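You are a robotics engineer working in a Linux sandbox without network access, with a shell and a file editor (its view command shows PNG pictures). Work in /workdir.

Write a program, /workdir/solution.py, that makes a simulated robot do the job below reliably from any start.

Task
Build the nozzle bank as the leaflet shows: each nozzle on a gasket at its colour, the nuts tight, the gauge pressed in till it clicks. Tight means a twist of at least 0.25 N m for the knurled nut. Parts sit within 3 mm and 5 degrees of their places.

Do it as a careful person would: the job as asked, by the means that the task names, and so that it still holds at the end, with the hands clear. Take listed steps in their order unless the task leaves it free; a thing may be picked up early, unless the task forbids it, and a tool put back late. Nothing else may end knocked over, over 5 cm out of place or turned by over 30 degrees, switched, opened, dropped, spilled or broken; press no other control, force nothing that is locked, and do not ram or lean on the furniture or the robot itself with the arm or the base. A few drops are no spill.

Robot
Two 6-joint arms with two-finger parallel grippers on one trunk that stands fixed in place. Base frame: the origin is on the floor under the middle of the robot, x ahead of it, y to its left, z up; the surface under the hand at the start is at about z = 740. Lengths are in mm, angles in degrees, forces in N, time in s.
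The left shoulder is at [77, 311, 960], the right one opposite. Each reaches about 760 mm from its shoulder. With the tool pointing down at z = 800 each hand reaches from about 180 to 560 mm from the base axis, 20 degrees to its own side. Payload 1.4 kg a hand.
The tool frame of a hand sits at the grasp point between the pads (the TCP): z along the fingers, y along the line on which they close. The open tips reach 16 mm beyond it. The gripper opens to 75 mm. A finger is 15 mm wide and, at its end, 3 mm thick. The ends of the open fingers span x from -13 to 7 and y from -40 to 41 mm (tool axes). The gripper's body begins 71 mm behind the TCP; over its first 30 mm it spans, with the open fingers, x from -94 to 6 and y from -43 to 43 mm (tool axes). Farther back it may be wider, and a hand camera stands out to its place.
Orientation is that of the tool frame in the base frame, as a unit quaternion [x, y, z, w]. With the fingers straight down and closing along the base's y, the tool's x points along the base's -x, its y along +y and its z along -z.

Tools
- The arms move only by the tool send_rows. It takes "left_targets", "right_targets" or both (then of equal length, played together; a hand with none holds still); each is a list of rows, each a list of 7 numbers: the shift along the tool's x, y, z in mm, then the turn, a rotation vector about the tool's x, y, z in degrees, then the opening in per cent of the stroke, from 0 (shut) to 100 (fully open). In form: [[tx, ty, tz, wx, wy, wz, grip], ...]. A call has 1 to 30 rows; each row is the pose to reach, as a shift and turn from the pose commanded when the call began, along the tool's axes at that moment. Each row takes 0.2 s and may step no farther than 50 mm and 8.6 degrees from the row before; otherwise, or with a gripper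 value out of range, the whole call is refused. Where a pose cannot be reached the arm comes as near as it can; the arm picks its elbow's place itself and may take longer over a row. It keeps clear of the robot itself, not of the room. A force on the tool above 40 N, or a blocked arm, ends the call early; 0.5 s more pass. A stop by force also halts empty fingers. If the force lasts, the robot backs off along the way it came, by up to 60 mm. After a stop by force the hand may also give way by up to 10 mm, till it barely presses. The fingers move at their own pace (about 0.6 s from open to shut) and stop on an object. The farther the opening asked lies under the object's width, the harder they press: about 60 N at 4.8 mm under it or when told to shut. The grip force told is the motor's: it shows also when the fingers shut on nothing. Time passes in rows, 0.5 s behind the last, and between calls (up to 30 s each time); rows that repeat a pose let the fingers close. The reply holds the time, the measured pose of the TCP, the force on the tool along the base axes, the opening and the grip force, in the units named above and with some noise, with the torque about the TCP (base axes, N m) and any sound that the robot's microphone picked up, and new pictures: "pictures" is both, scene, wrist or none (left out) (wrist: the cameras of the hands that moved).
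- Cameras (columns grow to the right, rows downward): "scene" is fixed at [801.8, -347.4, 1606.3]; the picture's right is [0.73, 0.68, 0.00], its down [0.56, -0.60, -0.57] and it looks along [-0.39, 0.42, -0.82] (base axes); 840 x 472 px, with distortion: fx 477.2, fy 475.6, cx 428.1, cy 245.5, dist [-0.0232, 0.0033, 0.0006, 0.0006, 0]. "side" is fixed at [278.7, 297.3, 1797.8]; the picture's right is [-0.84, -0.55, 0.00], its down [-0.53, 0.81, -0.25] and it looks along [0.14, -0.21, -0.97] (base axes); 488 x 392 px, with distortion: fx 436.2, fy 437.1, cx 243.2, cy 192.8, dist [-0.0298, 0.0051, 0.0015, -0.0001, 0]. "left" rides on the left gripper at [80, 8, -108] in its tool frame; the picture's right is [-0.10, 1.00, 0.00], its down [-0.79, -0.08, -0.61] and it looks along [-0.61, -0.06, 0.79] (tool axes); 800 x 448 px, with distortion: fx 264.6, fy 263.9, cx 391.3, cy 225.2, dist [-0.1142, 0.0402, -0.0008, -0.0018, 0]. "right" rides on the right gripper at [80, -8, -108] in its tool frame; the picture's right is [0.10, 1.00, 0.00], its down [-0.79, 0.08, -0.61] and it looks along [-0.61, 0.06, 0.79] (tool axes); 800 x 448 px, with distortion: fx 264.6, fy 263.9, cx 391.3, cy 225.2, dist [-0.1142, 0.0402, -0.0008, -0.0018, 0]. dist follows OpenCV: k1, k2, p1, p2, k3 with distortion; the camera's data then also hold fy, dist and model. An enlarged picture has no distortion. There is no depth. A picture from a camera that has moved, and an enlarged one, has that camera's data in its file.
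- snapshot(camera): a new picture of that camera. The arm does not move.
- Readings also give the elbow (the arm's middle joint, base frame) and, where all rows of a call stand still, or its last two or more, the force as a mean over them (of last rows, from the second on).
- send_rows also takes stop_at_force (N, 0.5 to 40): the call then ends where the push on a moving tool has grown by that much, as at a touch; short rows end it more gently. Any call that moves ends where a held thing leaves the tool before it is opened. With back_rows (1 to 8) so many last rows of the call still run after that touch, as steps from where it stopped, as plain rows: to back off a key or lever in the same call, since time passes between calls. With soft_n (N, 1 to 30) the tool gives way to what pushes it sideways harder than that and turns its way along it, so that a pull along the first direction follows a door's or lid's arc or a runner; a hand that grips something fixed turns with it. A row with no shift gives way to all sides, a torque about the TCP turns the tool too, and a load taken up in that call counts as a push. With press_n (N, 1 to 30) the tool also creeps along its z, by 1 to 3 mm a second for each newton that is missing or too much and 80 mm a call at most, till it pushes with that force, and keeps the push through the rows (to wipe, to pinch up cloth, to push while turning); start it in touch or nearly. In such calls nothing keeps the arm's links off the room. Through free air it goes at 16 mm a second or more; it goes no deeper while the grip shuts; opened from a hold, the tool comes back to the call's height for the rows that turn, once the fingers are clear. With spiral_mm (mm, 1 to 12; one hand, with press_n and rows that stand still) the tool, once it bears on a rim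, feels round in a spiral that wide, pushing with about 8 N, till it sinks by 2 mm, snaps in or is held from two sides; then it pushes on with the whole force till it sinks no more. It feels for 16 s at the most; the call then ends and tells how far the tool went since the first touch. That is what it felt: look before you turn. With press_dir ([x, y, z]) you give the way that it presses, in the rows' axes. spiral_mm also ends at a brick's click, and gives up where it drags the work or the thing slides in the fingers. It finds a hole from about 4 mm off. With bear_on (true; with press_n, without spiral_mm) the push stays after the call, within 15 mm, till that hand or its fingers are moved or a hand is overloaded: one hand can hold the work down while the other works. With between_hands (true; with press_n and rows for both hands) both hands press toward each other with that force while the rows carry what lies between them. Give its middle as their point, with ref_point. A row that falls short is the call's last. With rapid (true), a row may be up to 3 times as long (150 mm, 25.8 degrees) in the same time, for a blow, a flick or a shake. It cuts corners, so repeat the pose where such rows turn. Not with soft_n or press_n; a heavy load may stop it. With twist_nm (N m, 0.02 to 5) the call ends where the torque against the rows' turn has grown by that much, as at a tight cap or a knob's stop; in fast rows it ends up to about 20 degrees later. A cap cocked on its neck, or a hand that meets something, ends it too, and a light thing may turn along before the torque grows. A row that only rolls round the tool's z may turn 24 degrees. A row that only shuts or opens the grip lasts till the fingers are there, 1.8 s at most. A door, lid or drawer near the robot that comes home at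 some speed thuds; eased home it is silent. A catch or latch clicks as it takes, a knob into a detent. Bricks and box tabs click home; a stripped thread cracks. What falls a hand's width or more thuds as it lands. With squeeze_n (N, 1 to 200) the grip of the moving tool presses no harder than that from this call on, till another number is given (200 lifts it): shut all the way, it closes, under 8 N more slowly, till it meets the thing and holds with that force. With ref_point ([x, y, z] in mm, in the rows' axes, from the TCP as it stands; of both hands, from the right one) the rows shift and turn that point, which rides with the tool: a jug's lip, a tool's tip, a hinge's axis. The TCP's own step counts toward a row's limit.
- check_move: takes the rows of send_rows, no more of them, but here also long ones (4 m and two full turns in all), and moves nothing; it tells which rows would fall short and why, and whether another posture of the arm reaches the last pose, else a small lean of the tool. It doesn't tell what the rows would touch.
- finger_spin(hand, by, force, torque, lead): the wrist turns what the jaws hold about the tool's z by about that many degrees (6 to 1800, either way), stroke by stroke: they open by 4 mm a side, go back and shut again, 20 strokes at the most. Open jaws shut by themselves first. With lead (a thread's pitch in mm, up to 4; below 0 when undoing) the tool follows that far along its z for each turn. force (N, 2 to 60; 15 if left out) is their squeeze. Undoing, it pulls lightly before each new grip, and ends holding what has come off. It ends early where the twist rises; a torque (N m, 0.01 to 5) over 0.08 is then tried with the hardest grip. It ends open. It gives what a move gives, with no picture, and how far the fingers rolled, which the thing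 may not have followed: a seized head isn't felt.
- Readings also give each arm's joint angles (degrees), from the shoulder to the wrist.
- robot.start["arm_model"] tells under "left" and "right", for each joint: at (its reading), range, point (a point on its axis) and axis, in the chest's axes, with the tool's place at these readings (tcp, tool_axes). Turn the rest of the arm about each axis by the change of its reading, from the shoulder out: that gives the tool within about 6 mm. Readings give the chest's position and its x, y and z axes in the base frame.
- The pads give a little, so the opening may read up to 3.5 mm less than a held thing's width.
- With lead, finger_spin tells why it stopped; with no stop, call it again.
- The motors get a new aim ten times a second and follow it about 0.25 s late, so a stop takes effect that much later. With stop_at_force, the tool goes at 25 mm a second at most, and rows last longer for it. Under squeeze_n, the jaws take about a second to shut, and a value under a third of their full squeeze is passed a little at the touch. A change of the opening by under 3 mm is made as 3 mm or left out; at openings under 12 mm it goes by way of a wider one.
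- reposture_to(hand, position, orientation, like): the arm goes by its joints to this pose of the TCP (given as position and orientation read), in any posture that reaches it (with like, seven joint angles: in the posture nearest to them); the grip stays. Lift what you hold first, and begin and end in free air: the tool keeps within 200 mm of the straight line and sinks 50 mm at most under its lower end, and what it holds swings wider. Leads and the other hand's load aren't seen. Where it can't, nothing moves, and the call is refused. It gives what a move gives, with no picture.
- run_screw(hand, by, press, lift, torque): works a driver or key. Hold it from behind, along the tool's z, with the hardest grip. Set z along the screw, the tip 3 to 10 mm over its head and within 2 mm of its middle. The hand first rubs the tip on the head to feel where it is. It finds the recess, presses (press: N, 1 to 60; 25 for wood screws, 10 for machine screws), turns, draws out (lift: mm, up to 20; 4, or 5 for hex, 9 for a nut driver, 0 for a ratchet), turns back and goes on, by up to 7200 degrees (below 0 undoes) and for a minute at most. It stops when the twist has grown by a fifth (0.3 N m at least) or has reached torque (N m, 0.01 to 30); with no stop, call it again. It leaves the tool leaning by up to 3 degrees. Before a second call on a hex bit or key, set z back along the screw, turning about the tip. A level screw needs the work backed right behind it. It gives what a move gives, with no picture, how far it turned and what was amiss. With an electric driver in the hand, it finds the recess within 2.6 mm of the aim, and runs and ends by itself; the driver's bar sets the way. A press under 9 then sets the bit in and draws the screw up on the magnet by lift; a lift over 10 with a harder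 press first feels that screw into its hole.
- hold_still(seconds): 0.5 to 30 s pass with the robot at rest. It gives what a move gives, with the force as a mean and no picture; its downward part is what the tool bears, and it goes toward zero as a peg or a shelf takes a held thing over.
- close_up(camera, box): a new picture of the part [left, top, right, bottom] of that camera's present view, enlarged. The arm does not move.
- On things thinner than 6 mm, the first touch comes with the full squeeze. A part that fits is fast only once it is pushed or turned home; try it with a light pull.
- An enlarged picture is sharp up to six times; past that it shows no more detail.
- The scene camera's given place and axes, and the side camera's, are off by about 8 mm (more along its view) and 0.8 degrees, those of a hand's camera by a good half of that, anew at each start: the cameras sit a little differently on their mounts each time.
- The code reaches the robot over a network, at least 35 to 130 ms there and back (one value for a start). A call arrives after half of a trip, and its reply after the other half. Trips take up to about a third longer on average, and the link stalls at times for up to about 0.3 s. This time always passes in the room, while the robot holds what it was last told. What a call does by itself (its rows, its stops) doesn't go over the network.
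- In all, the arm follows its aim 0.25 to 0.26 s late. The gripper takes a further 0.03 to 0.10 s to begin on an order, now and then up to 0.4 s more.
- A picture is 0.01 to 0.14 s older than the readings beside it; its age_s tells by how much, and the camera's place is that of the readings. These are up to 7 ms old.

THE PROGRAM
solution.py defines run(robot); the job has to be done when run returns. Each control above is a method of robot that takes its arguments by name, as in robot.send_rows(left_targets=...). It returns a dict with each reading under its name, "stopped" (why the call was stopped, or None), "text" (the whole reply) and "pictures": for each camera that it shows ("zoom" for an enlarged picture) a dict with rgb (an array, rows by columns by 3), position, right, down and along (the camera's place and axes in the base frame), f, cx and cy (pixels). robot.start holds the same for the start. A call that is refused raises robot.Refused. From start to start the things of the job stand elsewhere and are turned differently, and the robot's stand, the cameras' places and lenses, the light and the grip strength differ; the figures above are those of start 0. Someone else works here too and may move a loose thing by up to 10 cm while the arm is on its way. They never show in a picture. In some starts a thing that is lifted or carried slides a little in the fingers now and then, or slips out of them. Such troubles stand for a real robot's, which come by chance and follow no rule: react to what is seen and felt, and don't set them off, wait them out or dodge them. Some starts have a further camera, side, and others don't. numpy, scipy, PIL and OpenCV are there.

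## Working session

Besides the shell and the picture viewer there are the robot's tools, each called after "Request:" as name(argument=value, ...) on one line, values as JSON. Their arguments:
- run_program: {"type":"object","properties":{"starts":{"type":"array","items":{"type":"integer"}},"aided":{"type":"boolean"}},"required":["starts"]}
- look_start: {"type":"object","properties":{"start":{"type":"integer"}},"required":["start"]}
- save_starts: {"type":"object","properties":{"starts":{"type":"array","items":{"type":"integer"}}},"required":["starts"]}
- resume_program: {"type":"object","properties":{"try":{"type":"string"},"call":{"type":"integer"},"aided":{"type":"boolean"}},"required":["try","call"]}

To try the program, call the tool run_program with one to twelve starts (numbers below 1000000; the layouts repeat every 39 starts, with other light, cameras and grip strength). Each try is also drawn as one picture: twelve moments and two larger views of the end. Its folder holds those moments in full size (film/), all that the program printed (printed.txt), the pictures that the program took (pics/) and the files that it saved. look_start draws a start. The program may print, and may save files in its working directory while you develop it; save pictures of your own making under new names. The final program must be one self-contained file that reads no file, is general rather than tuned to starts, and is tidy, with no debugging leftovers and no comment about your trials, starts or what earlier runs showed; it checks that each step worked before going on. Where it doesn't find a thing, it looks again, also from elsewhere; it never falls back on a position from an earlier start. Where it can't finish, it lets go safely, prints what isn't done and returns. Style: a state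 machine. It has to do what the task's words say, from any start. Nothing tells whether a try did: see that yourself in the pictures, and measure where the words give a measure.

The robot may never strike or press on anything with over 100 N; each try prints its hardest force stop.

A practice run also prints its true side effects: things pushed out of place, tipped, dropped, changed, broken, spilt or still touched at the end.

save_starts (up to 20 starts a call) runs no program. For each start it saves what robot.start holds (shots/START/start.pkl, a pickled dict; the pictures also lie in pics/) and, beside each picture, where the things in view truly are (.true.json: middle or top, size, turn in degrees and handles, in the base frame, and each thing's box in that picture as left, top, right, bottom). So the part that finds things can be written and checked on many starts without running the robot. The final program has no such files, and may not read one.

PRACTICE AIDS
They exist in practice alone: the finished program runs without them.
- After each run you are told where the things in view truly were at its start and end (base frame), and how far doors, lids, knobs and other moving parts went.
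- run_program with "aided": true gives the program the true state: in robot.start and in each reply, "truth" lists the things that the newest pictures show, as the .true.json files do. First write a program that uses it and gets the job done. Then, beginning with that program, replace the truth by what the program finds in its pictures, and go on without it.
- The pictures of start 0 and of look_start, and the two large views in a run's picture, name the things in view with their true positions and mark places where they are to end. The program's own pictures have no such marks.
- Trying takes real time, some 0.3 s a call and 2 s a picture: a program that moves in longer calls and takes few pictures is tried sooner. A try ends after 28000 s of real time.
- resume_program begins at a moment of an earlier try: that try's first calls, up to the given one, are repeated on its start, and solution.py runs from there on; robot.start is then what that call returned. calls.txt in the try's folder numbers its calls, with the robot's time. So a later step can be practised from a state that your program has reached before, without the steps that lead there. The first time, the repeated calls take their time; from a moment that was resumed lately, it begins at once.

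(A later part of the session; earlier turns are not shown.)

```bash
cd /workdir && cat src/d_arm.py
```

```text
# ---------------------------------------------------------------------------- arms

JOINTS = [0, 1, 3, 4, 5, 6]
STIFFNESS = np.radians([80, 80, 80, 10, 10, 10])         # N m per degree
FRICTION = np.array([0.35, 0.75, 0.65, 0.55, 0.45, 0.4])  # degrees that a joint trails its aim
BACKLASH = np.array([0.15, 0, 0, 0, 0.08, 0.05])          # half the play behind the motor
# Deviations to expect: base, camera, joint zeros, sag per N m, backlash.
ERROR_SPREAD = np.r_[15, 15, 8, 1, 1, 1.5, 6, 6, 6, 1, 1, 2, [2] * 6, 0, 0.1, 0.15, 0.6, 0.8, 0, 0.4 * BACKLASH]


Shot = namedtuple("Shot", "picture q play opening")


class Chain:
    """The joints of an arm as its motors see them. Takes one posture or a stack."""

    def __init__(self, model, chest):
        self.zero = np.array(model["at"])[JOINTS]
        self.low, self.high = np.array(model["range"])[JOINTS].T
        self.points = np.array(model["point"])[JOINTS] + chest
        self.axes = unit(np.array(model["axis"])[JOINTS])
        self.tool = Pose(np.array(model["tcp"]) + chest, turn(turn_vector(np.array(model["tool_axes"]).T)))

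    def forward(self, q):
        """The tool's pose, and the place and axis of each joint."""
        turns = turn(self.axes * (q - self.zero)[..., None])
        shifts = self.points - apply(turns, self.points)
        rotation, shift, points, axes = np.eye(3), np.zeros(3), [], []
        for k in range(6):
            shift, rotation = shift + apply(rotation, shifts[..., k, :]), rotation @ turns[..., k, :, :]
            points.append(shift + rotation @ self.points[k])
            axes.append(rotation @ self.axes[k])
        return Pose(shift, rotation) @ self.tool, np.stack(points, -2), np.stack(axes, -2)

    def pose(self, q):
        return self.forward(q)[0]

    def jacobian(self, q):
        """The tool's pose, and its step for one degree of each joint."""
        pose, points, axes = self.forward(q)
        shifts = np.radians(np.cross(axes, pose.p[..., None, :] - points))
        return pose, transposed(np.concatenate([shifts, axes], -1))

    def solve(self, goal, q, margin=3.0):
        """The posture for a tool pose, searched from q, and whether it gets there."""
        weights = np.array([1, 1, 1, 3, 3, 3])
        for _ in range(25):
            pose, jacobian = self.jacobian(q)
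            error, jacobian = goal.minus(pose) * weights, jacobian * weights[:, None]
            if norm(error).max() < 0.02:
                break
            normal = transposed(jacobian) @ jacobian + 0.02 * np.eye(6)
            step = np.linalg.solve(normal, transposed(jacobian) @ error[..., None])[..., 0]
            step /= np.maximum(1, abs(step).max(-1, keepdims=True) / 20)
            q = np.clip(q + step, self.low + margin, self.high - margin)
        return q, norm(error) < 0.3

    def torques(self, q, load):
        """What the joints bear of the arm's own weight and of a load on the tool, in N m."""
        pose, points, axes = self.forward(q)
        joint = np.moveaxis(points, -2, 0)
        weights = [(13, (joint[1] + joint[2]) / 2, 2), (10, (joint[2] + joint[3]) / 2, 3), (4.5, joint[4], 4),
                   (3.5, joint[5], 5), (7, pose.p + pose.R @ [-44, 0, -100], 6), (load, pose.p, 6)]
        return sum((np.cross(place[..., None, :] - points, -Z * weight) * axes).sum(-1) * (np.arange(6) < bearers)
                   for weight, place, bearers in weights) / 1000


class Arm:
    """One arm: where its hand truly is, and how to get it somewhere in spite of soft joints."""

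    def __init__(self, robot, name):
        self.robot, self.name, self.side = robot, name, 1 if name == "left" else -1
        self.chain = Chain(robot.start["arm_model"][name], np.array(robot.start["chest position"]))
        self.base = self.chain.points[0]
        along, right = unit([-0.6092, -0.0603 * self.side, 0.7908]), unit([-0.0985 * self.side, 0.9951, 0])
        lens_axes = turn(turn_vector(np.array([right, np.cross(along, right), along]).T))
        self.design_mount = self.mount = Pose([80, 8 * self.side, -108], lens_axes)
        self.errors, self.sightings = np.zeros(len(ERROR_SPREAD)), []
        self.friction, self.trim, self.play = FRICTION.copy(), np.zeros(6), np.zeros(6)
        self.grip, self.load, self.held, self.heard = 100.0, 0.0, None, ""
        self.q = self.posture_in(robot.start)
        self.take(robot.start)
        self.aim = self.q.copy()

    # Readings.

    def posture_in(self, reply):
        """The joint angles, sharpened by the tool pose, which is read more finely."""
        q = np.array(reply[f"{self.name}_joint angles"])[JOINTS]
        read = Pose(reply[f"{self.name}_position"], Rotation.from_quat(reply[f"{self.name}_orientation"]).as_matrix())
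        pose, jacobian = self.chain.jacobian(q)
        return q + np.linalg.lstsq(np.vstack([jacobian, np.eye(6)]), np.r_[read.minus(pose), np.zeros(6)], None)[0]

    def take(self, reply, passed=()):
        """Takes a reply in; passed are the postures on the way, which the backlash remembers."""
        for q in [*passed, self.posture_in(reply)]:
            self.play = np.clip(self.play - (q - self.q) / np.maximum(self.backlash, 0.01), -1, 1)
            self.q = q
        self.reply, self.opening = reply, reply[f"{self.name}_grip_width"]
        self.heard += reply.get("heard") or ""

    # The calibrated model. Link angles are those behind the backlash.

    @property
    def backlash(self):
        return BACKLASH + self.errors[24:]

    @property
    def links(self):
        return self.q + self.play * self.backlash

    def bends(self, links, errors):
        return errors[12:18] + errors[18:24] * self.chain.torques(links, self.load)

    def ends(self, errors):
        """The true base against the believed one, and the true camera in the believed tool."""
        return Pose().moved(errors[:6], self.base), self.design_mount.moved(errors[6:12])

    def camera_at(self, links, errors):
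        base, camera = self.ends(errors)
        return base @ self.chain.pose(links + self.bends(links, errors)) @ camera

    def tool_at(self, links):
        return self.camera_at(links, self.errors) @ self.mount.inverse()

    @property
    def tool(self):
        return self.tool_at(self.links)

    def solve(self, tools, near=None, slack=0):
        """Link angles for true tool poses, and which of them are in reach with a margin, less the slack."""
        base, camera = self.ends(self.errors)
        goal = base.inverse() @ tools @ self.mount @ camera.inverse()
        if near is None:
            outward = azimuth(goal.p + goal.R @ [-44, 0, -180] - self.base)
            roll = np.clip(wrap(azimuth(goal.R[..., 1]) - 90 - outward), -100, 100)
            near = np.stack(np.broadcast_arrays(-outward, 35, 90, 40, 90, roll), -1)
        bent, reached = self.chain.solve(goal, near, margin=0)
        links = bent - self.bends(bent, self.errors)
        links = bent - self.bends(links, self.errors)
        spare = np.minimum(links - self.chain.low - [2, 2, 8, 2, 2, 2], self.chain.high - links - [2, 2, 25, 2, 2, 2])
        return links, reached & (spare.min(-1) > -slack)

    def strain(self, links):
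        """A cost that grows as a posture nears the joints' limits or the end of the reach."""
        spare = np.minimum(links - self.chain.low, self.chain.high - [0, 0, 23, 0, 0, 0] - links)
        return ((1 - spare / [15, 15, 25, 15, 15, 25]).clip(0) ** 2).sum(-1)

    def clears_itself(self, links, opening):
        """Whether the robot, going by its own readings, finds the hand clear of its beam."""
        hand = hand_shape(round(opening))
        return BEAM.distance(self.chain.pose(links)(np.vstack([hand.body, hand.fingers]))).min(-1) > 5

    def calibrate(self, shot, camera, information):
        """Adds the camera pose measured in a shot and fits the arm's errors to all so far."""
        self.sightings.append((shot.q, shot.play, camera.p, camera.R, information))
        q, play, places, axes, information = map(np.array, zip(*self.sightings))
        covariance = np.linalg.inv(information + 1e-3 * np.eye(6)) + np.diag([0.25] * 3 + [0.006] * 3)
        whitening = transposed(np.linalg.cholesky(np.linalg.inv(covariance)))

        def misfit(shares):
            errors = shares * ERROR_SPREAD
            cameras = self.camera_at(q + play * (BACKLASH + errors[24:]), errors)
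            return np.r_[apply(whitening, Pose(places, axes).minus(cameras)).ravel(), shares]

        start = self.errors / np.maximum(ERROR_SPREAD, 1e-9)
        self.errors = least_squares(misfit, start, loss="soft_l1", f_scale=2, max_nfev=15).x * ERROR_SPREAD

    # Pictures.

    def shoot(self):
        """A new picture, with the readings that go with it."""
        self.send(self.aim[None], pictures="wrist")
        self.shot = Shot(self.reply["pictures"][self.name], self.q, self.play, self.opening)
        return self.shot

    def view_of(self, shot):
        tool = self.tool_at(shot.q + shot.play * self.backlash)
        return View.of(shot.picture, tool @ self.mount, [(hand_shape(round(shot.opening)), tool)])

    def look(self):
        return self.view_of(self.shoot())

    def zoom(self, points):
        """An enlarged picture of the part of the last view that holds these points."""
        view = self.view_of(self.shot)
        pixels, size = view.project(points), view.image.size
        half = size * np.clip(((pixels.max(0) - pixels.min(0)) / size).max() / 2, 0.09, 0.49)
        middle = np.clip((pixels.max(0) + pixels.min(0)) / 2, half + 1, size - half - 1)
        box = [int(edge) for edge in (*(middle - half), *(middle + half))]
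        return self.view_of(self.shot._replace(picture=self.robot.close_up(camera=self.name, box=box)["pictures"]["zoom"]))

    def find_mount(self, shots):
        """Where the camera sits on the gripper, from the outlines of the fingers."""
        sights = [Sight(View.of(s.picture, self.design_mount), hand_shape(round(s.opening, 1))) for s in shots]
        spread, pivot = np.array([5, 5, 5, 0.5, 0.5, 0.5]), self.design_mount.p
        starts = [Matcher([sight], pivot).search([Pose()], spread, 600, 1)[0][0] for sight in sights[:4]]
        fit = best_of(Matcher(sights, pivot).refine(start, Pose(), spread, (5, 4, 3, 2, 2, 2)) for start in starts)
        self.mount = fit.pose.inverse() @ self.design_mount
        return fit.score

    # Moves.

    def wind_up(self, postures, force):
        """How far each motor must lead its link for the tool to exert a force."""
        jacobian = self.chain.jacobian(postures)[1]
        return np.degrees(apply(transposed(jacobian[..., :3, :]), force)) / 1000 / STIFFNESS

    def droop(self, postures, load):
        """The angle by which a load turns the tool away from where the motors are told to have it."""
        return norm(apply(self.chain.jacobian(postures)[1][:, 3:], self.wind_up(postures, load * Z)))

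    def aims_for(self, path, push):
        """What to tell the motors so that the links take this path and push with that force."""
        way = np.clip(np.diff(np.vstack([self.links, path]), axis=0) / 0.06, -1, 1)
        lead = way * (self.friction + self.backlash) - (1 - abs(way)) * self.play * self.backlash
        return path + lead + self.trim + self.wind_up(path, push + self.load * Z), way[-1]

    def at_ease(self):
        """What to tell the motors so that no joint is near slipping either way."""
        return self.q + self.trim.clip(-0.2, 0.2) + self.wind_up(self.links, self.load * Z)

    def follow(self, path, push=np.zeros(3), hold=1, learn=False, **options):
        """Takes the links along a path, one row of it at a time."""
        path = np.array(path)
        aims, way = self.aims_for(path, push)
        self.send(np.vstack([aims, *[aims[-1:]] * hold]), path[:-1], **options)
        if learn:
            miss = np.clip(path[-1] - self.links, -1.5, 1.5) * (abs(way) == 1)
            self.trim += 0.35 * miss
            self.friction = np.clip(self.friction + 0.12 * miss * way, 0.4 * FRICTION, 2 * FRICTION)

    def send(self, aims, passed=(), **options):
        rows = [self.aim]
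        for aim in np.clip(aims, self.chain.low + 0.3, self.chain.high - 0.3):
            step = self.chain.pose(aim).minus(self.chain.pose(rows[-1]))
            count = int(max(norm(step[:3]) / 42, norm(step[3:]) / 7.2)) + 1
            rows += list(np.linspace(rows[-1], aim, count + 1)[1:])
        for first in range(1, len(rows), 30):
            batch, last = np.array(rows[first:first + 30]), first + 30 >= len(rows)
            steps = (self.chain.pose(self.aim).inverse() @ self.chain.pose(batch)).minus(Pose())
            targets = np.c_[steps, np.full(len(batch), self.grip)].tolist()
            reply = self.robot.send_rows(**{f"{self.name}_targets": targets}, **(options if last else {}))
            self.take(reply, passed if last else ())
            self.aim = batch[-1]
            if reply["stopped"]:
                self.aim = self.q.copy()
                raise Setback(f"the {self.name} arm was stopped: {reply['stopped']}")
            if "out of reach" in reply["text"]:
                self.align()
                raise Setback(f"the {self.name} arm fell short")

    def straight(self, goal, pace, start=None, roughly=False):
        """Link angles along the straight way to a tool pose, pace mm apart; roughly, as near it as they get."""
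        start = self.links if start is None else start
        here = self.tool_at(start)
        step = goal.minus(here)
        count = int(max(norm(step[:3]) / pace, norm(step[3:]) / 4)) + 1
        shares = np.arange(1, count + 1)[:, None] / count
        path, reached = self.solve(here.moved(shares * step), np.tile(start, (count, 1)), 4)
        if not reached.all() and not roughly:
            raise Setback(f"the {self.name} arm does not reach that far")
        return path

    def slide(self, goal, pace=8, **options):
        self.follow(self.straight(goal, pace), **options)

    def settle(self, goal, back, tolerance, point):
        """Brings a point of the tool over its goal, by the same short approach again and again.

        Small steps only make the joints stick and jump, but an approach repeats well.
        """
        trim, corrected = self.trim.copy(), np.zeros(3)
        for attempt in range(9):
            behind = self.straight(goal.shifted(back), 15)
            swerve = behind[-1] - [0.7, 0, 0, 0, 1.2, 1.2]
            self.follow([*behind[:-1], swerve, swerve, *self.straight(goal, 7, behind[-1])])
            miss = goal(point) - self.tool(point)
            if norm(miss * [1, 1, 0.4]) < tolerance + 0.1 * attempt:
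                return
            step = np.r_[miss, 0.4 * goal.minus(self.tool)[3:]]
            jacobian = self.chain.jacobian(self.q)[1]
            gain = max(0.8 - 0.2 * attempt, 0.35)
            corrected += gain * miss
            if norm(corrected) > 22:
                self.trim = trim
                raise Lost(f"something is in the way of the {self.name} hand")
            self.trim += gain * np.linalg.solve(jacobian.T @ jacobian + 0.02 * np.eye(6), jacobian.T @ step)

    def set_opening(self, opening, **options):
        """Moves the fingers, after taking out the strain that would make the hand slip or spring aside."""
        self.send(np.tile(self.at_ease(), (2, 1)))
        self.grip = float(np.clip(opening / 0.75, 0, 100))
        self.send(np.tile(self.aim, (3, 1)), **options)

    def back_off(self, distance):
        """Draws the hand up and back, wherever it has got to."""
        up = self.chain.pose(self.q).R.T @ unit(Z - self.tool.axis)
        rows = [[*(up * step), 0, 0, 0, self.grip] for step in np.linspace(0, distance, 9)[1:]]
        self.take(self.robot.send_rows(**{f"{self.name}_targets": rows + rows[-1:]}))
        self.align()

    def align(self):
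        """Tells the motors anew to be where they are, so that their aim is known again."""
        aim = self.at_ease()
        pose = self.chain.pose(aim)
        self.aim = self.q.copy()
        self.take(self.robot.reposture_to(hand=self.name, position=pose.p.tolist(), like=np.insert(aim, 2, 0).tolist(),
                                          orientation=Rotation.from_matrix(pose.R).as_quat().tolist()))
        self.aim = aim
```

```bash
cd /workdir && cat src/e_world.py src/f_search.py
```

```text
# ---------------------------------------------------------------------------- world

TALLEST_PART = 42
LIGHT_PULL = 22   # a rise that the soft arm turns into some 6 N where a part does not follow


class Grip:
    """How a round thing is taken: across its width, at a point of its own and a point of the pads."""

    def __init__(self, width, point, pad, squeeze, above, give=0, leans=range(-180, 180, 6), narrowest=None):
        self.width, self.squeeze, self.opening = width, squeeze, width + 13
        self.narrowest = narrowest or width - 4
        self.point, self.pad = np.array(point, float), np.array([pad[0], 0, pad[1]])
        self.above = above   # how far back the fingertips are clear of its top
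        self.give = give     # how much sooner they may meet what it lies on
        self.leans = leans   # tilts of the tool against its axis at which the pads meet nothing else of it

    def in_hand(self, lean, spin=0.0):
        """The thing in the tool frame, with the tool so tilted and turned against it."""
        return Pose(self.pad, transposed(tool_axes(spin, lean))) @ Pose(-self.point)


BOSS_GRIPS = {port: Grip(32.5, (x, PORT_Y, 43.5), (1, 10.5), 200, 15, 0, range(0, 47, 4)) for port, x in PORT_X.items()}
NOZZLE_GRIPS = [Grip(20, height * Z, (0.5, 9.5), 20, above, 0, range(least, most + 1, 6)) for height, above, least, most
                in ((30, 21, -96, 126), (36.5, 21, -108, 126), (22, 29, -66, 114), (17, 34, -30, 96))]
GRIPS = {GASKET: Grip(29, 2 * Z, (1.5, 13.8), 12, 7, 3.5), NUT: Grip(40.6, 15.5 * Z, (0.5, 9.5), 25, 16),
         GAUGE: Grip(41, 30 * Z, (0.5, 9.5), 200, 19), BLOCK: BOSS_GRIPS["blue"],
         **{shape: NOZZLE_GRIPS[0] for shape in NOZZLES.values()}}
# For a part that is hemmed in: any way round about its middle, just to get it into the open.
ROUGH_GRIPS = {shape: Grip(width, shape.middle, (2.5, 9.5), 20, 29, 0, range(-45, 46, 3), 15) for shape, width
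               in [(NUT, 45), (GAUGE, 55), *((nozzle, 48) for nozzle in NOZZLES.values())]}
FINGERTIPS = Grip(-9, (0, 0, 0), (1.5, FINGER_TIP), 0, 36, 0, range(-30, 31, 10))   # almost shut, to push with


class Thing:
    def __init__(self, name, shape, pose=None):
        self.name, self.shape, self.pose, self.grip = name, shape, pose, GRIPS.get(shape)
        self.in_hand = None   # its pose in the tool frame while it is held
        self.port = None      # where on the block it has been seen to sit
        self.fast = False     # screwed tight or clicked in

    @property
    def middle(self):
        return self.pose(self.shape.middle)


class World:
    """What is known of the bench, and how much room it leaves a hand."""

    def __init__(self, board):
        self.board = Thing("board", BOARD, board)
        self.fixtures = [Thing("beam", BEAM, Pose()), Thing("next door", NEXT_DOOR, board),
                         Thing("stands", STANDS, board),
                         Thing("leaflet", LEAFLET, board @ Pose([175, 0, -8], about(Y, 18)))]
        self.block = Thing("block", BLOCK)
        self.gaskets = [Thing("gasket", GASKET) for _ in PORT_X]
        self.nozzles = [Thing(f"{colour} nozzle", shape) for colour, shape in NOZZLES.items()]
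        self.nuts = [Thing("nut", NUT) for _ in PORT_X]
        self.gauge = Thing("gauge", GAUGE)
        self.parts = [*self.gaskets, *self.nozzles, *self.nuts, self.gauge]
        self.doubts = []    # spots where a part was thought to be, but was not to be had
        self.mishaps = []   # shapes, each with a tool pose that did not work for it

    def things(self, without=()):
        everything = [self.board, self.block, *self.parts]
        return [t for t in everything if t.pose is not None and not t.in_hand and t not in without]

    def loose(self):
        return [part for part in self.things([self.board, self.block]) if not part.port]

    def place_block(self, pose):
        """Notes a new pose of the block, and of all that sits on it."""
        for part in self.parts:
            if part.port:
                part.pose = pose @ self.block.pose.inverse() @ part.pose
        self.block.pose = pose

    def covers(self, without=()):
        return [(t.shape, t.pose) for t in self.things([self.board, *without]) + self.fixtures[:1]]

    def ground(self, points, rim=0.0):
        """The height of the table or board under these points."""
        local = self.board.pose.inverse()(points)
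        return np.where((abs(local[..., :2]) < BoardShape.HALF[:2] + rim).all(-1), BOARD_Z, TABLE_Z)

    def grounded(self, shape, pose):
        """The pose, raised or lowered till the shape just touches the ground."""
        hull = pose(shape.hull)
        return pose.shifted((self.ground(hull) - hull[:, 2]).max() * Z)

    def rest(self, shape, spot, tilt=0, towards=0):
        """A part at rest with its middle over a spot and its top tilted in a direction."""
        axes = about(Z, towards) @ about(Y, tilt)
        return self.grounded(shape, Pose(spot - axes @ shape.middle, axes))

    def on_edge(self, shape, spot):
        return self.ground(spot, shape.reach + 4) != self.ground(spot, -shape.reach - 4)

    def perches(self, shape, spot):
        """Other ways for a part to stand about a spot: on a post, in the holder, or half on the board."""
        places = {GASKET: BoardShape.POSTS, GAUGE: [BoardShape.HOLDER]}.get(shape, [])
        poses = [self.board.pose @ Pose(place) for place in places]
        poses = [pose for pose in poses if norm((pose.p - spot)[:2]) < 20]
        if self.on_edge(shape, spot):
            local = self.board.pose.inverse()(spot)
            side = np.argmax((abs(local) - BoardShape.HALF)[:2])
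            outward = azimuth(self.board.pose.R[:, side] * local[side])
            poses += [self.rest(shape, spot, 18, outward), self.rest(shape, spot, 18, outward + 180)]
            poses += [Pose(np.r_[spot[:2], z]) for z in (TABLE_Z, BOARD_Z)]
        return poses

    def at_rest(self, shape, pose):
        """The plain way of resting that a fitted pose stands for, if any."""
        middle = pose(shape.middle)
        tilt = min(shape.rests, key=lambda rest: abs(rest - pose.tilt))
        ways = [self.rest(shape, middle, tilt, azimuth(pose.axis)), *self.perches(shape, middle)]
        ways = [way.shifted((middle - way(shape.middle)) * [1, 1, 0]) for way in ways]
        gaps = [norm(way(shape.middle) - middle) / 3.5 + angle(way.axis, pose.axis) / 9 for way in ways]
        way = ways[np.argmin(gaps)]
        return way if min(gaps) < 1.3 and abs(way.tilt - tilt) < 1 else None

    def room(self, points, things):
        """For each set of points, its least distance to the things, up to 30 mm."""
        room = np.full(points.shape[:-1], 30.0)
        for thing in things:
            near = norm(points - thing.middle) < thing.shape.reach + 30
            if near.any():
                room[near] = np.minimum(room[near], thing.shape.distance(thing.pose.inverse()(points[near])))
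        return room.min(-1)

    def way_down(self, thing, pose):
        """How far a thing can sink from a pose till it meets the ground or something on it."""
        hull = pose(thing.shape.hull)
        depths = np.arange(0, max((hull[:, 2] - self.ground(hull)).min(), 0) + 1, 1.0)
        blocked = self.room(hull - depths[:, None, None] * Z, self.things([thing])) < 0
        return depths[np.argmax(blocked)] if blocked.any() else depths[-1]

    def way_out(self, part):
        """How far a part must rise to be clear of what it is stuck on."""
        tops = [other.pose(other.shape.hull)[:, 2].max() for other in self.things([part, self.board, self.block])
                if norm((other.middle - part.middle)[:2]) < 12]
        return max([LIGHT_PULL] + [top + 12 - part.pose.p[2] for top in tops])

    def clearance(self, tools, opening, taken=None, load=(), give=0.0):
        """The spare room of a hand at these poses, beyond what it needs to be safe.

        The fingers and the points of their load may come close to the ground and to the thing
        that is being taken. They may be stopped by something under them, as far as they give.
        """
        hand = hand_shape(round(opening))
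        body, tips = tools(hand.body), tools(np.vstack([hand.fingers, *load])) + give * Z
        return np.min([self.room(body, self.things() + self.fixtures) - 7, body[..., 2].min(-1) - TABLE_Z - 7,
                       self.room(tips, self.things([self.board, taken]) + self.fixtures) - 2.5], 0)

    def lifted(self, arm, links, height):
        """A posture above this one, drawn in or leaned as far as the reach demands."""
        tool = arm.tool_at(links)
        outward = unit((tool.p - arm.base) * [1, 1, 0])
        options = grid([0, 30, 60, 100, 150], [0, 8, 16, 28, 40])
        options = options[np.argsort(options @ [1, 3.1])]
        steps = np.c_[max(0, height - tool.p[2]) * Z - options[:, :1] * outward, options[:, 1:] * np.cross(outward, Z)]
        steps = np.vstack([steps + np.r_[away * X, 0, 0, 0] for away in (0, 40, 80, 130)])
        tools = tool.moved(steps)
        postures, reached = arm.solve(tools, np.tile(links, (len(steps), 1)))
        reached &= self.room(tools(hand_shape(75).body), self.fixtures) > 15
        return postures[reached][0] if reached.any() else links

    def travel(self, arm, goal):
        """Takes the arm to a posture by the lowest way that clears everything."""
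        for height in (0, 835, 865, 905, 955):
            stops = [arm.links, *(self.lifted(arm, q, height) for q in (arm.links, goal) if height), goal]
            path = []
            for a, b in zip(stops, stops[1:]):
                step = arm.tool_at(b).minus(arm.tool_at(a))
                count = int(max(norm(step[:3]) / 30, norm(step[3:]) / 5, abs(b - a).max() / 7)) + 1
                path += list(np.linspace(a, b, count + 1)[1:])
            if self.way_is_roomy(arm, np.array([arm.links, *path])):
                return arm.follow(path, learn=True)
        raise Setback(f"there is no free way for the {arm.name} arm")

    def way_is_roomy(self, arm, path):
        """Whether a quick move keeps well clear, or near its ends as clear as it is there."""
        tools = arm.tool_at(np.vstack([*np.linspace(path[:-1], path[1:], 3, endpoint=False, axis=1), path[-1]]))
        load = [arm.held.in_hand(arm.held.shape.hull)] if arm.held else []
        lowest = tools(np.vstack([hand_shape(round(arm.opening)).fingers, *load]))[..., 2].min(1)
        room = np.minimum(self.clearance(tools, arm.opening, None, load), lowest - BOARD_Z - TALLEST_PART)
        from_ends = [min(room[end], 0) - 1 + 0.5 * norm((tools.p - tools.p[end])[:, :2]) for end in (0, -1)]
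        return (room >= np.minimum(18, np.minimum(*from_ends))).all()


# ---------------------------------------------------------------------------- finding things

FOUND = 0.42     # the score from which a fit counts
SPOT_Z = 754.0   # the height at which the bench is mapped
LETTERING_X = 115   # beyond this on the board, its print and the leaflet's foot look like parts


class Search:
    """Finds the block and the loose parts in a set of views."""

    CELL = 3.0

    def __init__(self, world, views):
        self.world, self.views = world, views
        self.earlier = [(part.shape, part.middle) for part in world.loose()]
        x, y, _ = world.board.pose.p
        self.xs, self.ys = x + np.arange(-400, 180, self.CELL), y + np.arange(-570, 570, self.CELL)

    def fused(self, z, measure):
        """A map of the bench at a height: some measure of the pictures, averaged over the views."""
        points = grid(self.xs, self.ys, [z]).reshape(len(self.xs), len(self.ys), 3)
        total, weights = 0, 0.05
        for view in self.views:
            image, shown = view.plan(self.xs, self.ys, z)
            sight = view.camera.p - points
            weight = shown * (400 * view.focal[0] * sight[..., 2] / norm(sight) ** 3) ** 2
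            total, weights = total + weight * measure(image, shown), weights + weight
        return total / weights

    def sights(self, shape, pose, without=(), count=3):
        """The sights that show a place best."""
        middle, covers = pose(shape.middle), self.world.covers(without)
        hull = pose(shape.hull[::1 + len(shape.hull) // 40])
        merits = [view.shows(hull, covers).mean() ** 2 * view.scale(middle)
                  * np.clip(angle(view.camera.p - middle, Z), 15, 35) for view in self.views]
        chosen = [self.views[k] for k in np.argsort(merits)[::-1][:count] if merits[k] > 0.15 * max(merits) > 0]
        return [Sight(view if shape is BLOCK else view.crop(middle, 52), shape, covers) for view in chosen]

    def beam(self):
        """The robot's own beam, whose front the hands come close to."""
        sights = [Sight(view, BEAM) for view in self.views if view.camera.p[0] > 190]
        sights = [sight for sight in sights if sight.outline(Pose())[2] > 0.2]
        fit = Matcher(sights).find([Pose()], [12, 0, 1, 0, 0, 0.7]) if sights else Fit(None)
        if fit.score > 0.35:
            self.world.fixtures[0].pose = fit.pose

    def block(self):
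        """The block: by the row of its four coloured labels, or about where it was."""
        maps = self.fused(BOARD_Z + 32, lambda image, _: np.array([image.colour(name) for name in PORT_X]))
        maps = [np.log(cv2.GaussianBlur(m, (0, 0), 2.5) + 0.002) for m in maps]
        guesses = []
        for yaw in range(0, 360, 4):
            offsets = np.array([[x, -24, 0] for x in PORT_X.values()]) @ about(Z, yaw).T / self.CELL
            votes = sum(np.roll(m, -offset[:2].round().astype(int), (0, 1)) for m, offset in zip(maps, offsets))
            i, j = np.unravel_index(votes.argmax(), votes.shape)
            guesses.append((votes[i, j], level(self.xs[i], self.ys[j], 0, yaw)))
        guesses = [self.world.grounded(BLOCK, max(guesses, key=lambda g: g[0])[1]), self.world.block.pose]
        return best_of(self.block_about(guess) for guess in guesses if guess is not None)

    def block_about(self, guess):
        """The block lying flat, or leaning where it lies half on the board."""
        sights = self.sights(BLOCK, guess, [self.world.block], 4)
        if not sights:
            return Fit(guess)
        flat, leaning = (Matcher(sights).find([guess], [6, 6, 1.5 + lean, lean, lean / 3, 2.5], 1200) for lean in (0.2, 3))
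        astride = np.ptp(self.world.ground(flat.pose(BLOCK.hull), 5)) > 0
        return leaning if astride and leaning.score > flat.score + 0.1 else flat

    def standing_out(self, image, shown):
        """Where a flattened picture shows neither bare table nor bare board."""
        lab = cv2.cvtColor(image.rgb, cv2.COLOR_RGB2Lab)
        points = grid(self.xs, self.ys, [0]).reshape(*shown.shape, 3)
        on_board = self.world.ground(points) > TABLE_Z
        grounds = [np.median(lab[shown & area], 0) for area in (on_board, ~on_board) if (shown & area).sum() > 200]
        gaps = [norm((lab.astype(np.float32) - g) * [0.14, 1, 1]) for g in [cv2.medianBlur(lab, 23), *grounds]]
        return ramp(np.min(gaps, 0), 3, 9)

    def spots(self):
        """Places where something stood before, then those where something shows, the clearest first."""
        strength = cv2.GaussianBlur(self.fused(SPOT_Z, self.standing_out), (0, 0), 2.2)
        peaks = np.argwhere((strength > 0.22) & (strength == cv2.dilate(strength, np.ones((9, 9)))))
        peaks = peaks[np.argsort(-strength[tuple(peaks.T)])]
        spots = np.c_[self.xs[peaks[:, 0]], self.ys[peaks[:, 1]], np.full(len(peaks), SPOT_Z)]
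        for _, (x, y, _) in self.earlier:
            spots = np.vstack([[x, y, SPOT_Z], spots[norm(spots - [x, y, SPOT_Z]) > 6]])
        return spots[self.world.room(spots[:, None], [self.world.block]) > 6][:45]

    def spots_on_block(self):
        spots = grid(np.arange(-160, 161, 16), [-24, -8, 8, 24], [BOSS_TOP - 2])
        return self.world.block.pose(spots[BLOCK.distance(spots) > 8])

    def part(self, shape, spot, fallen):
        """The best fit of a part about a spot: standing, or with fallen in any other rest."""
        world, tilts = self.world, shape.rests[1:] if fallen else shape.rests[:1]
        guesses = [world.rest(shape, spot, tilt, towards) for tilt in tilts
                   for towards in range(0, 360 if tilt % 180 else 1, 30)]
        on_block = spot[2] > SPOT_Z
        guesses = [guess.shifted(BLOCK_TOP * Z * on_block) for guess in guesses]
        sights = self.sights(shape, guesses[0]) if guesses else []
        if not sights or not self.has_colours(sights):
            return Fit(None)
        guesses += [] if fallen or on_block else world.perches(shape, spot)
        lean = 9 if on_block or world.on_edge(shape, spot) else 1.5
        fit = Matcher(sights).find(guesses, [6, 6, 0.3 * lean + 0.7, lean, lean, 12 if fallen else 0], 300)
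        middle = fit.pose(shape.middle)
        by_leaflet = world.board.pose.inverse()(middle)[0] > LETTERING_X
        fit.score -= 0.1 * (shape is GASKET) + 0.25 * by_leaflet
        fit.score -= 0.06 * sum(norm(middle - doubt) < 15 for doubt in world.doubts)
        fit.score += 0.04 * any(other is shape and norm(middle - place) < 5 for other, place in self.earlier)
        fit.score -= 0.02 * max(min(abs(fit.pose.tilt - rest) for rest in shape.rests) - 24, 0)
        fit.score -= 0.1 * max(-2 - world.room(fit.pose(shape.hull), [world.block]), 0)
        return fit

    @staticmethod
    def has_colours(sights):
        """Whether the close views hold enough of the shape's chief colour to be worth a fit."""
        colour = next(iter(sights[0].shape.patches))
        return max(sight.view.image.colour(colour).mean() for sight in sights) > 0.006

    def parts(self, missing):
        """Gives the missing parts the poses that fit best, each spot to one part."""
        for spots, fallen in product((self.spots(), self.spots_on_block()), (False, True)):
            shapes = {part.shape: None for part in missing if part.pose is None}
            free = [spot for spot in spots if not self.taken(spot)]
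            fits = [(self.part(shape, spot, fallen), shape) for spot in free for shape in shapes]
            for fit, shape in sorted(fits, key=lambda pair: -pair[0].score):
                takers = [part for part in missing if part.pose is None and part.shape is shape]
                if fit.score > FOUND and fit.shown > 0.6 and takers and not self.taken(fit.pose(shape.middle)):
                    takers[0].pose = self.world.at_rest(shape, fit.pose) or fit.pose

    def taken(self, spot):
        return any(norm((part.middle - spot)[:2]) < 19 for part in self.world.parts if part.pose is not None)
```

```bash
cd /workdir && cat src/g_plan.py
```

```text
# ---------------------------------------------------------------------------- planning

LOOK_BACK = 45   # how far back along the fingers a hand stands to look at its work
SPIN_LEAN = 10   # the tilt that keeps the fingers' wide ends off the next nozzle while a nut is turned
BLIND_LEAN = -36  # the camera looks along a part's axis here, and cannot tell how it is tilted
NUDGE = 70       # how far the fingertips go when they push a part
BLOCK_WEIGHT = 15.0
MOST_DROOP = 15  # degrees that a load may bend the arm before the robot takes it for blocked


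class Seat:
    """A part's place on the block, by three heights of its underside.

    At entry it meets its guide, under caught it can only go on, and at height it is home.
    Play is the width within which the guide takes it.
    """

    MEASURES = {GASKET: (SPIGOT_TOP, 57, BOSS_TOP, 1.2), NUT: (96, 53, 47.5, 1.5), GAUGE: (SOCKET_TOP, 46, 38, 2.6)}

    def __init__(self, port, shape):
        self.port, self.x = port, PORT_X.get(port, SOCKET_X)
        self.entry, self.caught, self.height, self.play = self.MEASURES.get(shape, (SPIGOT_TOP, 57, 53.7, 1.8))

    def pose(self, block, height=None):
        return block.pose @ Pose([self.x, PORT_Y, self.height if height is None else height])


class Holds:
    """The ways for an arm to have its fingers round a thing at a pose, each with a cost."""

    def __init__(self, world, arm, thing, pose, rise=22, leans=None):
        self.world, self.arm, self.thing = world, arm, thing
        self.grip = grip = thing.grip
        if thing.shape is not BLOCK:
            pose = Pose(pose.p, about(Z, azimuth(pose.axis)) @ about(Y, pose.tilt))
        leans, spins = grid(leans or grip.leans, range(0, 360, 10)).T
        tools = pose @ grip.in_hand(leans, spins).inverse()
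        wrist = tools.p + tools.R @ [-44, 0, -180] - arm.base
        roll = wrap(azimuth(tools.R[..., 1]) - 90 - azimuth(wrist))
        keep = (tools.tilt > 117) & (abs(tools.R[:, 2, 1]) < 0.42) & (abs(roll) < 125) & (norm(wrist) < 620)
        self.leans, self.spins, self.tools = leans[keep], spins[keep], tools[keep]
        self.costs, self.links = np.zeros(keep.sum()), np.zeros((keep.sum(), 6))
        self.demand(lambda tools: tools.shifted(rise * Z))
        self.demand(lambda tools: tools.shifted(-LOOK_BACK * tools.axis))
        self.demand(lambda tools: tools)
        if len(self):
            lowest = self.tools(hand_shape(round(grip.opening)).fingers)
            sunk = (world.ground(lowest) - lowest[..., 2]).max(1)
            self.costs += (180 - self.tools.tilt) / 25 + 3 * abs(self.tools.R[:, 2, 1]) + sunk.clip(0)
            self.costs += 3 * (abs(self.leans - BLIND_LEAN) < 20) + self.stretch(500)
            self.keep(sunk < 5.5)
        for shape, tool in world.mishaps:
            if shape is thing.shape and len(self):
                self.costs += 4 * np.exp(-((self.tools.minus(tool) / [12, 12, 12, 25, 25, 25]) ** 2).sum(1))

    def __len__(self):
        return len(self.costs)

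    def stretch(self, easy):
        """A cost for reaching farther than is easy, where the arm sticks and jumps most."""
        reach = norm((self.tools.p - self.arm.base)[:, :2])
        return ((reach - easy).clip(0) / 40) ** 2 + ((50 - self.links[:, 2]).clip(0) / 16) ** 2

    def keep(self, chosen):
        for name in ("leans", "spins", "tools", "costs", "links"):
            setattr(self, name, getattr(self, name)[chosen])

    def demand(self, moved):
        """Keeps the holds for which the arm reaches the moved tool poses with room to spare."""
        if len(self):
            room = self.world.clearance(moved(self.tools), self.grip.opening, self.thing, give=self.grip.give)
            self.costs += np.clip(1 - room / 10, 0, 1) ** 2
            self.keep(room > 0)
        if len(self):
            self.links, reached = self.arm.solve(moved(self.tools), self.links if self.links.any() else None)
            self.costs += self.arm.strain(self.links)
            self.keep(reached & self.arm.clears_itself(self.links, self.grip.opening))

    def transfer(self, move):
        """The cheapest of these holds, as a transfer that moves the thing so."""
        if not len(self):
            return None
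        k = self.costs.argmin()
        return Transfer(self.arm, self.grip, self.tools[k], move @ self.tools[k], self.costs[k])


# One move of a thing: the arm, the grip, the tool at both ends, and the seat if it ends on one.
Transfer = namedtuple("Transfer", "arm grip take put cost seat", defaults=[None])


def cheapest(transfers):
    return min(filter(None, transfers), key=lambda transfer: transfer.cost, default=None)


class Planner:
    def __init__(self, world, arms):
        self.world, self.arms = world, arms
        self.shoulder_limit = 20.0   # N m that a shoulder is asked to bear

    def holds(self, part, pose, rise=22):
        """For each arm, its holds on the part if that stood at the pose."""
        home, part.pose = part.pose, pose
        found = [Holds(self.world, arm, part, pose, rise) for arm in self.arms]
        part.pose = home
        return found

    def holds_at(self, part, seat):
        """The holds at a seat. Those that look across the block, not along it, cost less."""
        block = self.world.block
        found = self.holds(part, seat.pose(block), seat.entry - seat.height + 20)
        for holds in found:
            holds.costs += abs(holds.tools.R[..., 0] @ block.pose.R[:, 0]) + holds.stretch(460)
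        return found

    @staticmethod
    def pair(takes, puts, slack, seat=None):
        """The cheapest transfer whose leans at both ends differ by no more than the slack."""
        found = []
        for a, b in zip(takes, puts):
            gaps = abs(wrap(a.leans[:, None] - b.leans))
            costs = np.where(gaps <= slack, a.costs[:, None] + b.costs + gaps / 4, np.inf)
            if np.isfinite(costs).any():
                k, n = np.unravel_index(costs.argmin(), costs.shape)
                found.append(Transfer(a.arm, a.grip, a.tools[k], b.tools[n], costs[k, n], seat))
        return cheapest(found)

    def free_spots(self, part, avoid=()):
        """Open, level places in easy reach and well apart, the best first."""
        spots = grid(np.arange(290, 521, 15), np.arange(-480, 481, 15), [755])
        others = [t for t in self.world.things([part, self.world.board]) + list(avoid)]
        stands = self.world.board.pose([*BoardShape.POSTS, BoardShape.HOLDER])
        gaps = [t.shape.distance(t.pose.inverse()(spots)) - 15 * (t.shape is BLOCK) for t in others]
        gaps = np.min(gaps + [norm(spots - stand) - 13 for stand in stands], 0)
        reach = np.min([norm((spots - arm.base)[:, :2]) for arm in self.arms], 0)
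        level_ground = self.world.ground(spots, 38) == self.world.ground(spots, -30)
        level_ground &= abs(spots - self.world.board.pose.p)[:, 1] < 420
        costs = 3 * (90 - gaps).clip(0) + 2 * (abs(reach - 350) - 50).clip(0) + 0.4 * norm(spots - part.middle)
        chosen = []
        for k in np.argsort(costs):
            if gaps[k] > 45 and level_ground[k] and all(norm(spots[k] - spot) > 75 for spot in chosen):
                chosen.append(spots[k])
        return chosen[:12]

    def next_transfer(self, part, seat, avoid=()):
        """The part's next move. A nozzle that is hard to get at may be taken nearer one of its ends."""
        found = []
        for part.grip in NOZZLE_GRIPS if part in self.world.nozzles else [GRIPS[part.shape]]:
            transfer = self.transfer_by_grip(part, seat, avoid)
            if transfer:
                found.append(transfer._replace(cost=transfer.cost + 3 * (part.grip is not GRIPS[part.shape])))
                if found[-1].cost < 10:
                    break
        return cheapest(found) or self.into_the_open(part, avoid)

    def into_the_open(self, part, avoid):
        """Moves a part, lying as it lies, to a place where it can be taken properly."""
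        if part.shape not in ROUGH_GRIPS:
            return None
        part.grip, as_if_upright = ROUGH_GRIPS[part.shape], Pose(part.middle - part.shape.middle)
        takes = self.holds(part, as_if_upright)
        for spot in self.free_spots(part, avoid) if any(map(len, takes)) else []:
            shift = self.world.rest(part.shape, spot, part.pose.tilt)(part.shape.middle) - part.middle
            transfer = norm(shift) > 50 and self.pair(takes, self.holds(part, as_if_upright.shifted(shift)), 0)
            if transfer:
                return transfer
        return None

    def transfer_by_grip(self, part, seat, avoid):
        """Brings the part to its seat, or to a better stand first; with no seat, out of the way."""
        takes = self.holds(part, part.pose)
        if not any(map(len, takes)):
            return None
        goal = self.holds_at(part, seat) if seat else None
        direct = self.pair(takes, goal, 0, seat) if seat else None
        if direct and direct.cost < 9:
            return direct
        slack = 0 if part.shape is GAUGE else 13
        spots, stands = self.free_spots(part, avoid), []
        for spot in spots:
            stands.append(self.holds(part, self.world.rest(part.shape, spot)))
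            first = self.pair(takes, stands[-1], slack)
            second = self.pair(stands[-1], goal, 0) if seat else first
            if first and second and (not direct or max(first.cost, second.cost) < direct.cost - 1.5):
                return first
        if direct or part.pose.tilt < 30:
            return direct
        for spot, tilt, towards in product(spots[:4], part.shape.rests[1:], range(0, 360, 45)):
            lying = self.holds(part, self.world.rest(part.shape, spot, tilt, towards))
            first = self.pair(takes, lying, 13)
            if first and (not seat or any(self.pair(lying, stand, slack) for stand in stands)):
                return first
        return None

    def pushes(self, part):
        """The free ways to push a part: the spot behind it, the direction, and a cost.

        Those that end in the open, or nearer to an end of the block, cost less.
        """
        world, hull = self.world, part.pose(part.shape.hull)
        others, floor = world.things([part, world.board]) + world.fixtures, hull[:, 2].min() + 2
        for way, aside in product(heading(world.block.pose.yaw + np.arange(0, 360, 15)), (0, -7, 7)):
            rooms = world.room(hull + np.outer(np.linspace(0, NUDGE - 10, 7), way)[:, None], others)
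            behind = part.middle + (((hull - part.middle) @ way).min() - 13) * way + aside * np.cross(Z, way)
            behind[2], end = floor, part.middle + NUDGE * way
            free = rooms.min() > min(rooms[0], 0) - 1 and world.ground(end, 15) < floor
            if free and world.room(behind[None], others) > 2:
                yield behind, way, abs(aside) / 3 - rooms[-1] / 4 - abs(world.block.pose.inverse()(end)[0]) / 8

    def nudge(self, part):
        """The best push with the fingertips for a part that cannot be gripped where it lies."""
        part.grip, found = FINGERTIPS, []
        for (behind, way, cost), arm, roll in product(self.pushes(part), self.arms, (0, -18, 18)):
            holds = Holds(self.world, arm, part, Pose(behind, about(way, roll)))
            holds.demand(lambda tools: tools.shifted(NUDGE * way))
            holds.keep(self.world.room(holds.tools(hand_shape(FINGERTIPS.opening).fingers), [part]) > 2)
            holds.costs += cost
            found.append(holds.transfer(Pose(NUDGE * way)))
        return cheapest(found)

    def spin(self, nut):
        """The best stroke for a nut on its port: the arm, the tool at its start, and its angle."""
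        strokes = []
        for arm in self.arms:
            holds = Holds(self.world, arm, nut, Pose(nut.pose.p - 3 * Z), leans=[SPIN_LEAN])
            holds.keep(abs(holds.links[:, 5]) < 108)
            holds.keep(np.argsort(-wrap(holds.tools.yaw - 180 - azimuth(nut.pose.p - arm.base))))
            for run in np.split(np.arange(len(holds)), 1 + np.flatnonzero(abs(wrap(np.diff(holds.spins))) > 11)):
                if len(run) > 4:
                    span = 10 * (len(run) - 1)
                    strokes.append((span / (3 + holds.costs[run].mean()), arm, holds.tools[run[0]], span))
        return max(strokes, key=lambda stroke: stroke[0])[1:] if strokes else None

    def lookout(self, port):
        """The arm and the tool pose that show a port best."""
        holds = self.holds_at(Thing("nut", NUT), Seat(port, NUT))
        found = self.pair(holds, holds, 0)
        return found and (found.arm, found.take.shifted(15 * Z - LOOK_BACK * found.take.axis))

    def put_away(self, arm):
        """A tool pose at which the arm can stand or lay what it holds on the bench."""
        part = arm.held
        lean = azimuth(-part.in_hand.axis[[2, 0]])
        for tilt, spot in product(part.shape.rests, self.free_spots(part)):
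            for towards in range(0, 360 if tilt % 180 else 1, 90):
                holds = Holds(self.world, arm, part, self.world.rest(part.shape, spot, tilt, towards), leans=[lean])
                if len(holds):
                    return holds.tools[holds.costs.argmin()]
        return None

    # The block.

    def in_reach(self, poses, spare=0):
        """How hard these poses of the block are to work at; infinite where a nut cannot be spun."""
        ports = poses([[x, PORT_Y, 0] for x in (*PORT_X.values(), SOCKET_X)])
        reach = np.array([norm((ports - arm.base)[..., :2]) for arm in self.arms])
        near_beam = ports[..., 0] - self.world.fixtures[0].middle[0]
        fine = (reach.min(0)[..., :4].max(-1) < 465 - spare) & (near_beam.min(-1) > 85 + spare)
        costs = (reach - 500).clip(0).sum((0, -1)) / 120 + (140 - near_beam).clip(0).sum(-1) / 70
        return np.where(fine, costs, np.inf)

    def block_is_handy(self):
        pose, built_on = self.world.block.pose, any(nozzle.port for nozzle in self.world.nozzles)
        return built_on or pose.tilt < 2 and np.isfinite(self.in_reach(pose))

    def stations(self):
        """Places for the block on the table before the board, the best first, with the parts in the way."""
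        block, parts = self.world.block, self.world.loose()
        quarter = 90 * np.sign(block.pose.yaw)
        x, y, yaw = grid(np.arange(260, 400, 8), np.arange(-140, 141, 14), quarter + np.arange(-32, 33, 8)).T
        poses = Pose(np.c_[x, y, np.full(len(x), TABLE_Z)], about(Z, yaw))
        corners = self.world.board.pose.inverse()(poses(grid([-163, 184], [-32, 32], [0])))[..., 0]
        costs = self.in_reach(poses, 12) + abs(wrap(yaw - block.pose.yaw)) / 40
        costs[(corners.max(1) > -BoardShape.HALF[0] - 14) | (corners.min(1) < TABLE_FRONT + 15)] = np.inf
        gaps = BLOCK.distance(poses.inverse()([p.middle for p in parts])) - [p.shape.reach for p in parts]
        weights = np.array([9 if p.shape is GAUGE else 4 for p in parts])
        costs += (np.where(gaps < 16, 1, 0.4 * (1 - gaps / 45).clip(0)) * weights).sum(1)
        return [(poses[k], list(compress(parts, gaps[k] < 16)))
                for k in np.argsort(costs)[:25] if np.isfinite(costs[k])]

    def carry_height(self, station):
        """How high the block's underside must be on its way to a station."""
        start, hull = self.world.block.pose, BLOCK.hull[BLOCK.hull[:, 2] < 8]
        way = start.moved(np.linspace(0, 1, 16)[:, None] * station.minus(start))(hull).reshape(-1, 3)
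        below = [p for p in self.world.loose() if norm((way - p.middle)[:, :2]).min() < p.shape.reach + 45]
        return max([BOARD_Z + 20] + [p.pose(p.shape.hull)[:, 2].max() for p in below]) + 28

    def block_holds(self, arm, pose, port="blue"):
        """The holds on the block by one of its bosses."""
        block = self.world.block
        block.grip = BOSS_GRIPS[port]
        holds = Holds(self.world, arm, block, pose, 4)
        holds.costs += (45 - holds.links[:, 2]).clip(0) / 12
        return holds

    def block_transfer(self, station):
        """The best way to carry the block to a station, if it is near enough to be lifted.

        It tips in the fingers where its weight has a long lever about the line on which they close.
        """
        block, height, found = self.world.block, self.carry_height(station), []
        move = station @ block.pose.inverse()
        for arm in self.arms:
            holds = self.block_holds(arm, block.pose)
            spare = self.shoulder_limit - arm.chain.torques(holds.links, BLOCK_WEIGHT)[:, 1]
            lever = abs(np.cross(holds.tools.R[..., 1], block.pose(block.grip.point) - block.middle)[:, 2])
            holds.costs += 2 * (1 - spare).clip(0) + (lever - 4).clip(0) / 2 + (holds.leans - 24).clip(0) / 6
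            holds.keep((spare > 0) & (lever < 7.5) & (holds.leans < 34) & (arm.droop(holds.links, BLOCK_WEIGHT) < MOST_DROOP))
            holds.demand(lambda tools: tools.shifted((height - block.pose.p[2]) * Z))
            holds.keep(holds.links[:, 2] > 42)
            holds.demand(lambda tools: (move @ tools).shifted((height - TABLE_Z) * Z))
            holds.demand(lambda tools: (move @ tools).shifted(-15 * X))
            found.append(holds.transfer(move))
        return cheapest(found)

    def carries(self):
        """Ways to carry the block to a station, the best first: the transfer, the place, and the parts in the way."""
        return ((self.block_transfer(station), station, blockers) for station, blockers in self.stations())

    def slides(self):
        """The same for sliding the block nearer to an arm. Drawn by an outer boss, it swings round its far end."""
        world, start, ports = self.world, self.world.block.pose, list(PORT_X)
        efforts = [min(self.block_holds(arm, start, port).costs.min(initial=np.inf) for arm in self.arms) for port in ports]
        options = grid(range(len(ports)), np.arange(-150, 1, 10), np.arange(-180, 181, 20), [0])
        chosen, shifts = options[:, 0].astype(int), options[:, 1:]
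        x = np.array(list(PORT_X.values()))[chosen]
        swings = np.degrees(shifts @ start.R[:, 1] / (x + 162 * np.sign(x))) * (abs(x) > 20)
        steps = np.c_[shifts, np.outer(swings, Z)][:, None] * np.linspace(0.2, 1, 5)[:, None]
        ways = start.moved(steps, start(np.outer(x, X))[:, None])
        ends, ways = ways[:, -1], ways.inverse()

        def gaps(point):
            return BLOCK.distance(apply(ways.R, point) + ways.p).min(1)

        reach = np.min([norm((ends.p - arm.base)[:, :2]) for arm in self.arms], 0)
        askew = abs(wrap(2 * (world.board.pose.yaw + 90 - ends.yaw))) / 2
        costs = (reach - 500).clip(0) / 10 + norm(shifts) / 60 + askew / 12 + (swings / 18) ** 2
        costs += np.array(efforts)[chosen] / 3 + abs(x) / 100
        costs[reach > min(norm((start.p - arm.base)[:2]) for arm in self.arms) - 14] = np.inf
        for stand in world.board.pose([*BoardShape.POSTS, BoardShape.HOLDER]):
            costs[gaps(stand) < min(27, BLOCK.distance(start.inverse()(stand)))] = np.inf
        costs[world.ground(ends.p, -45) != world.ground(start.p)] = np.inf
        parts = world.loose()
        blocked = np.array([gaps(part.middle) < part.shape.reach + 8 for part in parts]).T
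        costs += 3 * blocked.sum(1)
        return ((self.block_slide(ends[k], ports[chosen[k]]), ends[k], list(compress(parts, blocked[k])))
                for k in np.argsort(costs)[:25] if np.isfinite(costs[k]))

    def block_slide(self, end, port):
        """The best way to slide the block to a place by one of its bosses."""
        block, found = self.world.block, []
        move = end @ block.pose.inverse()
        for arm in self.arms:
            holds = self.block_holds(arm, block.pose, port)
            holds.demand(lambda tools: move @ tools)
            found.append(holds.transfer(move))
        return cheapest(found)
```

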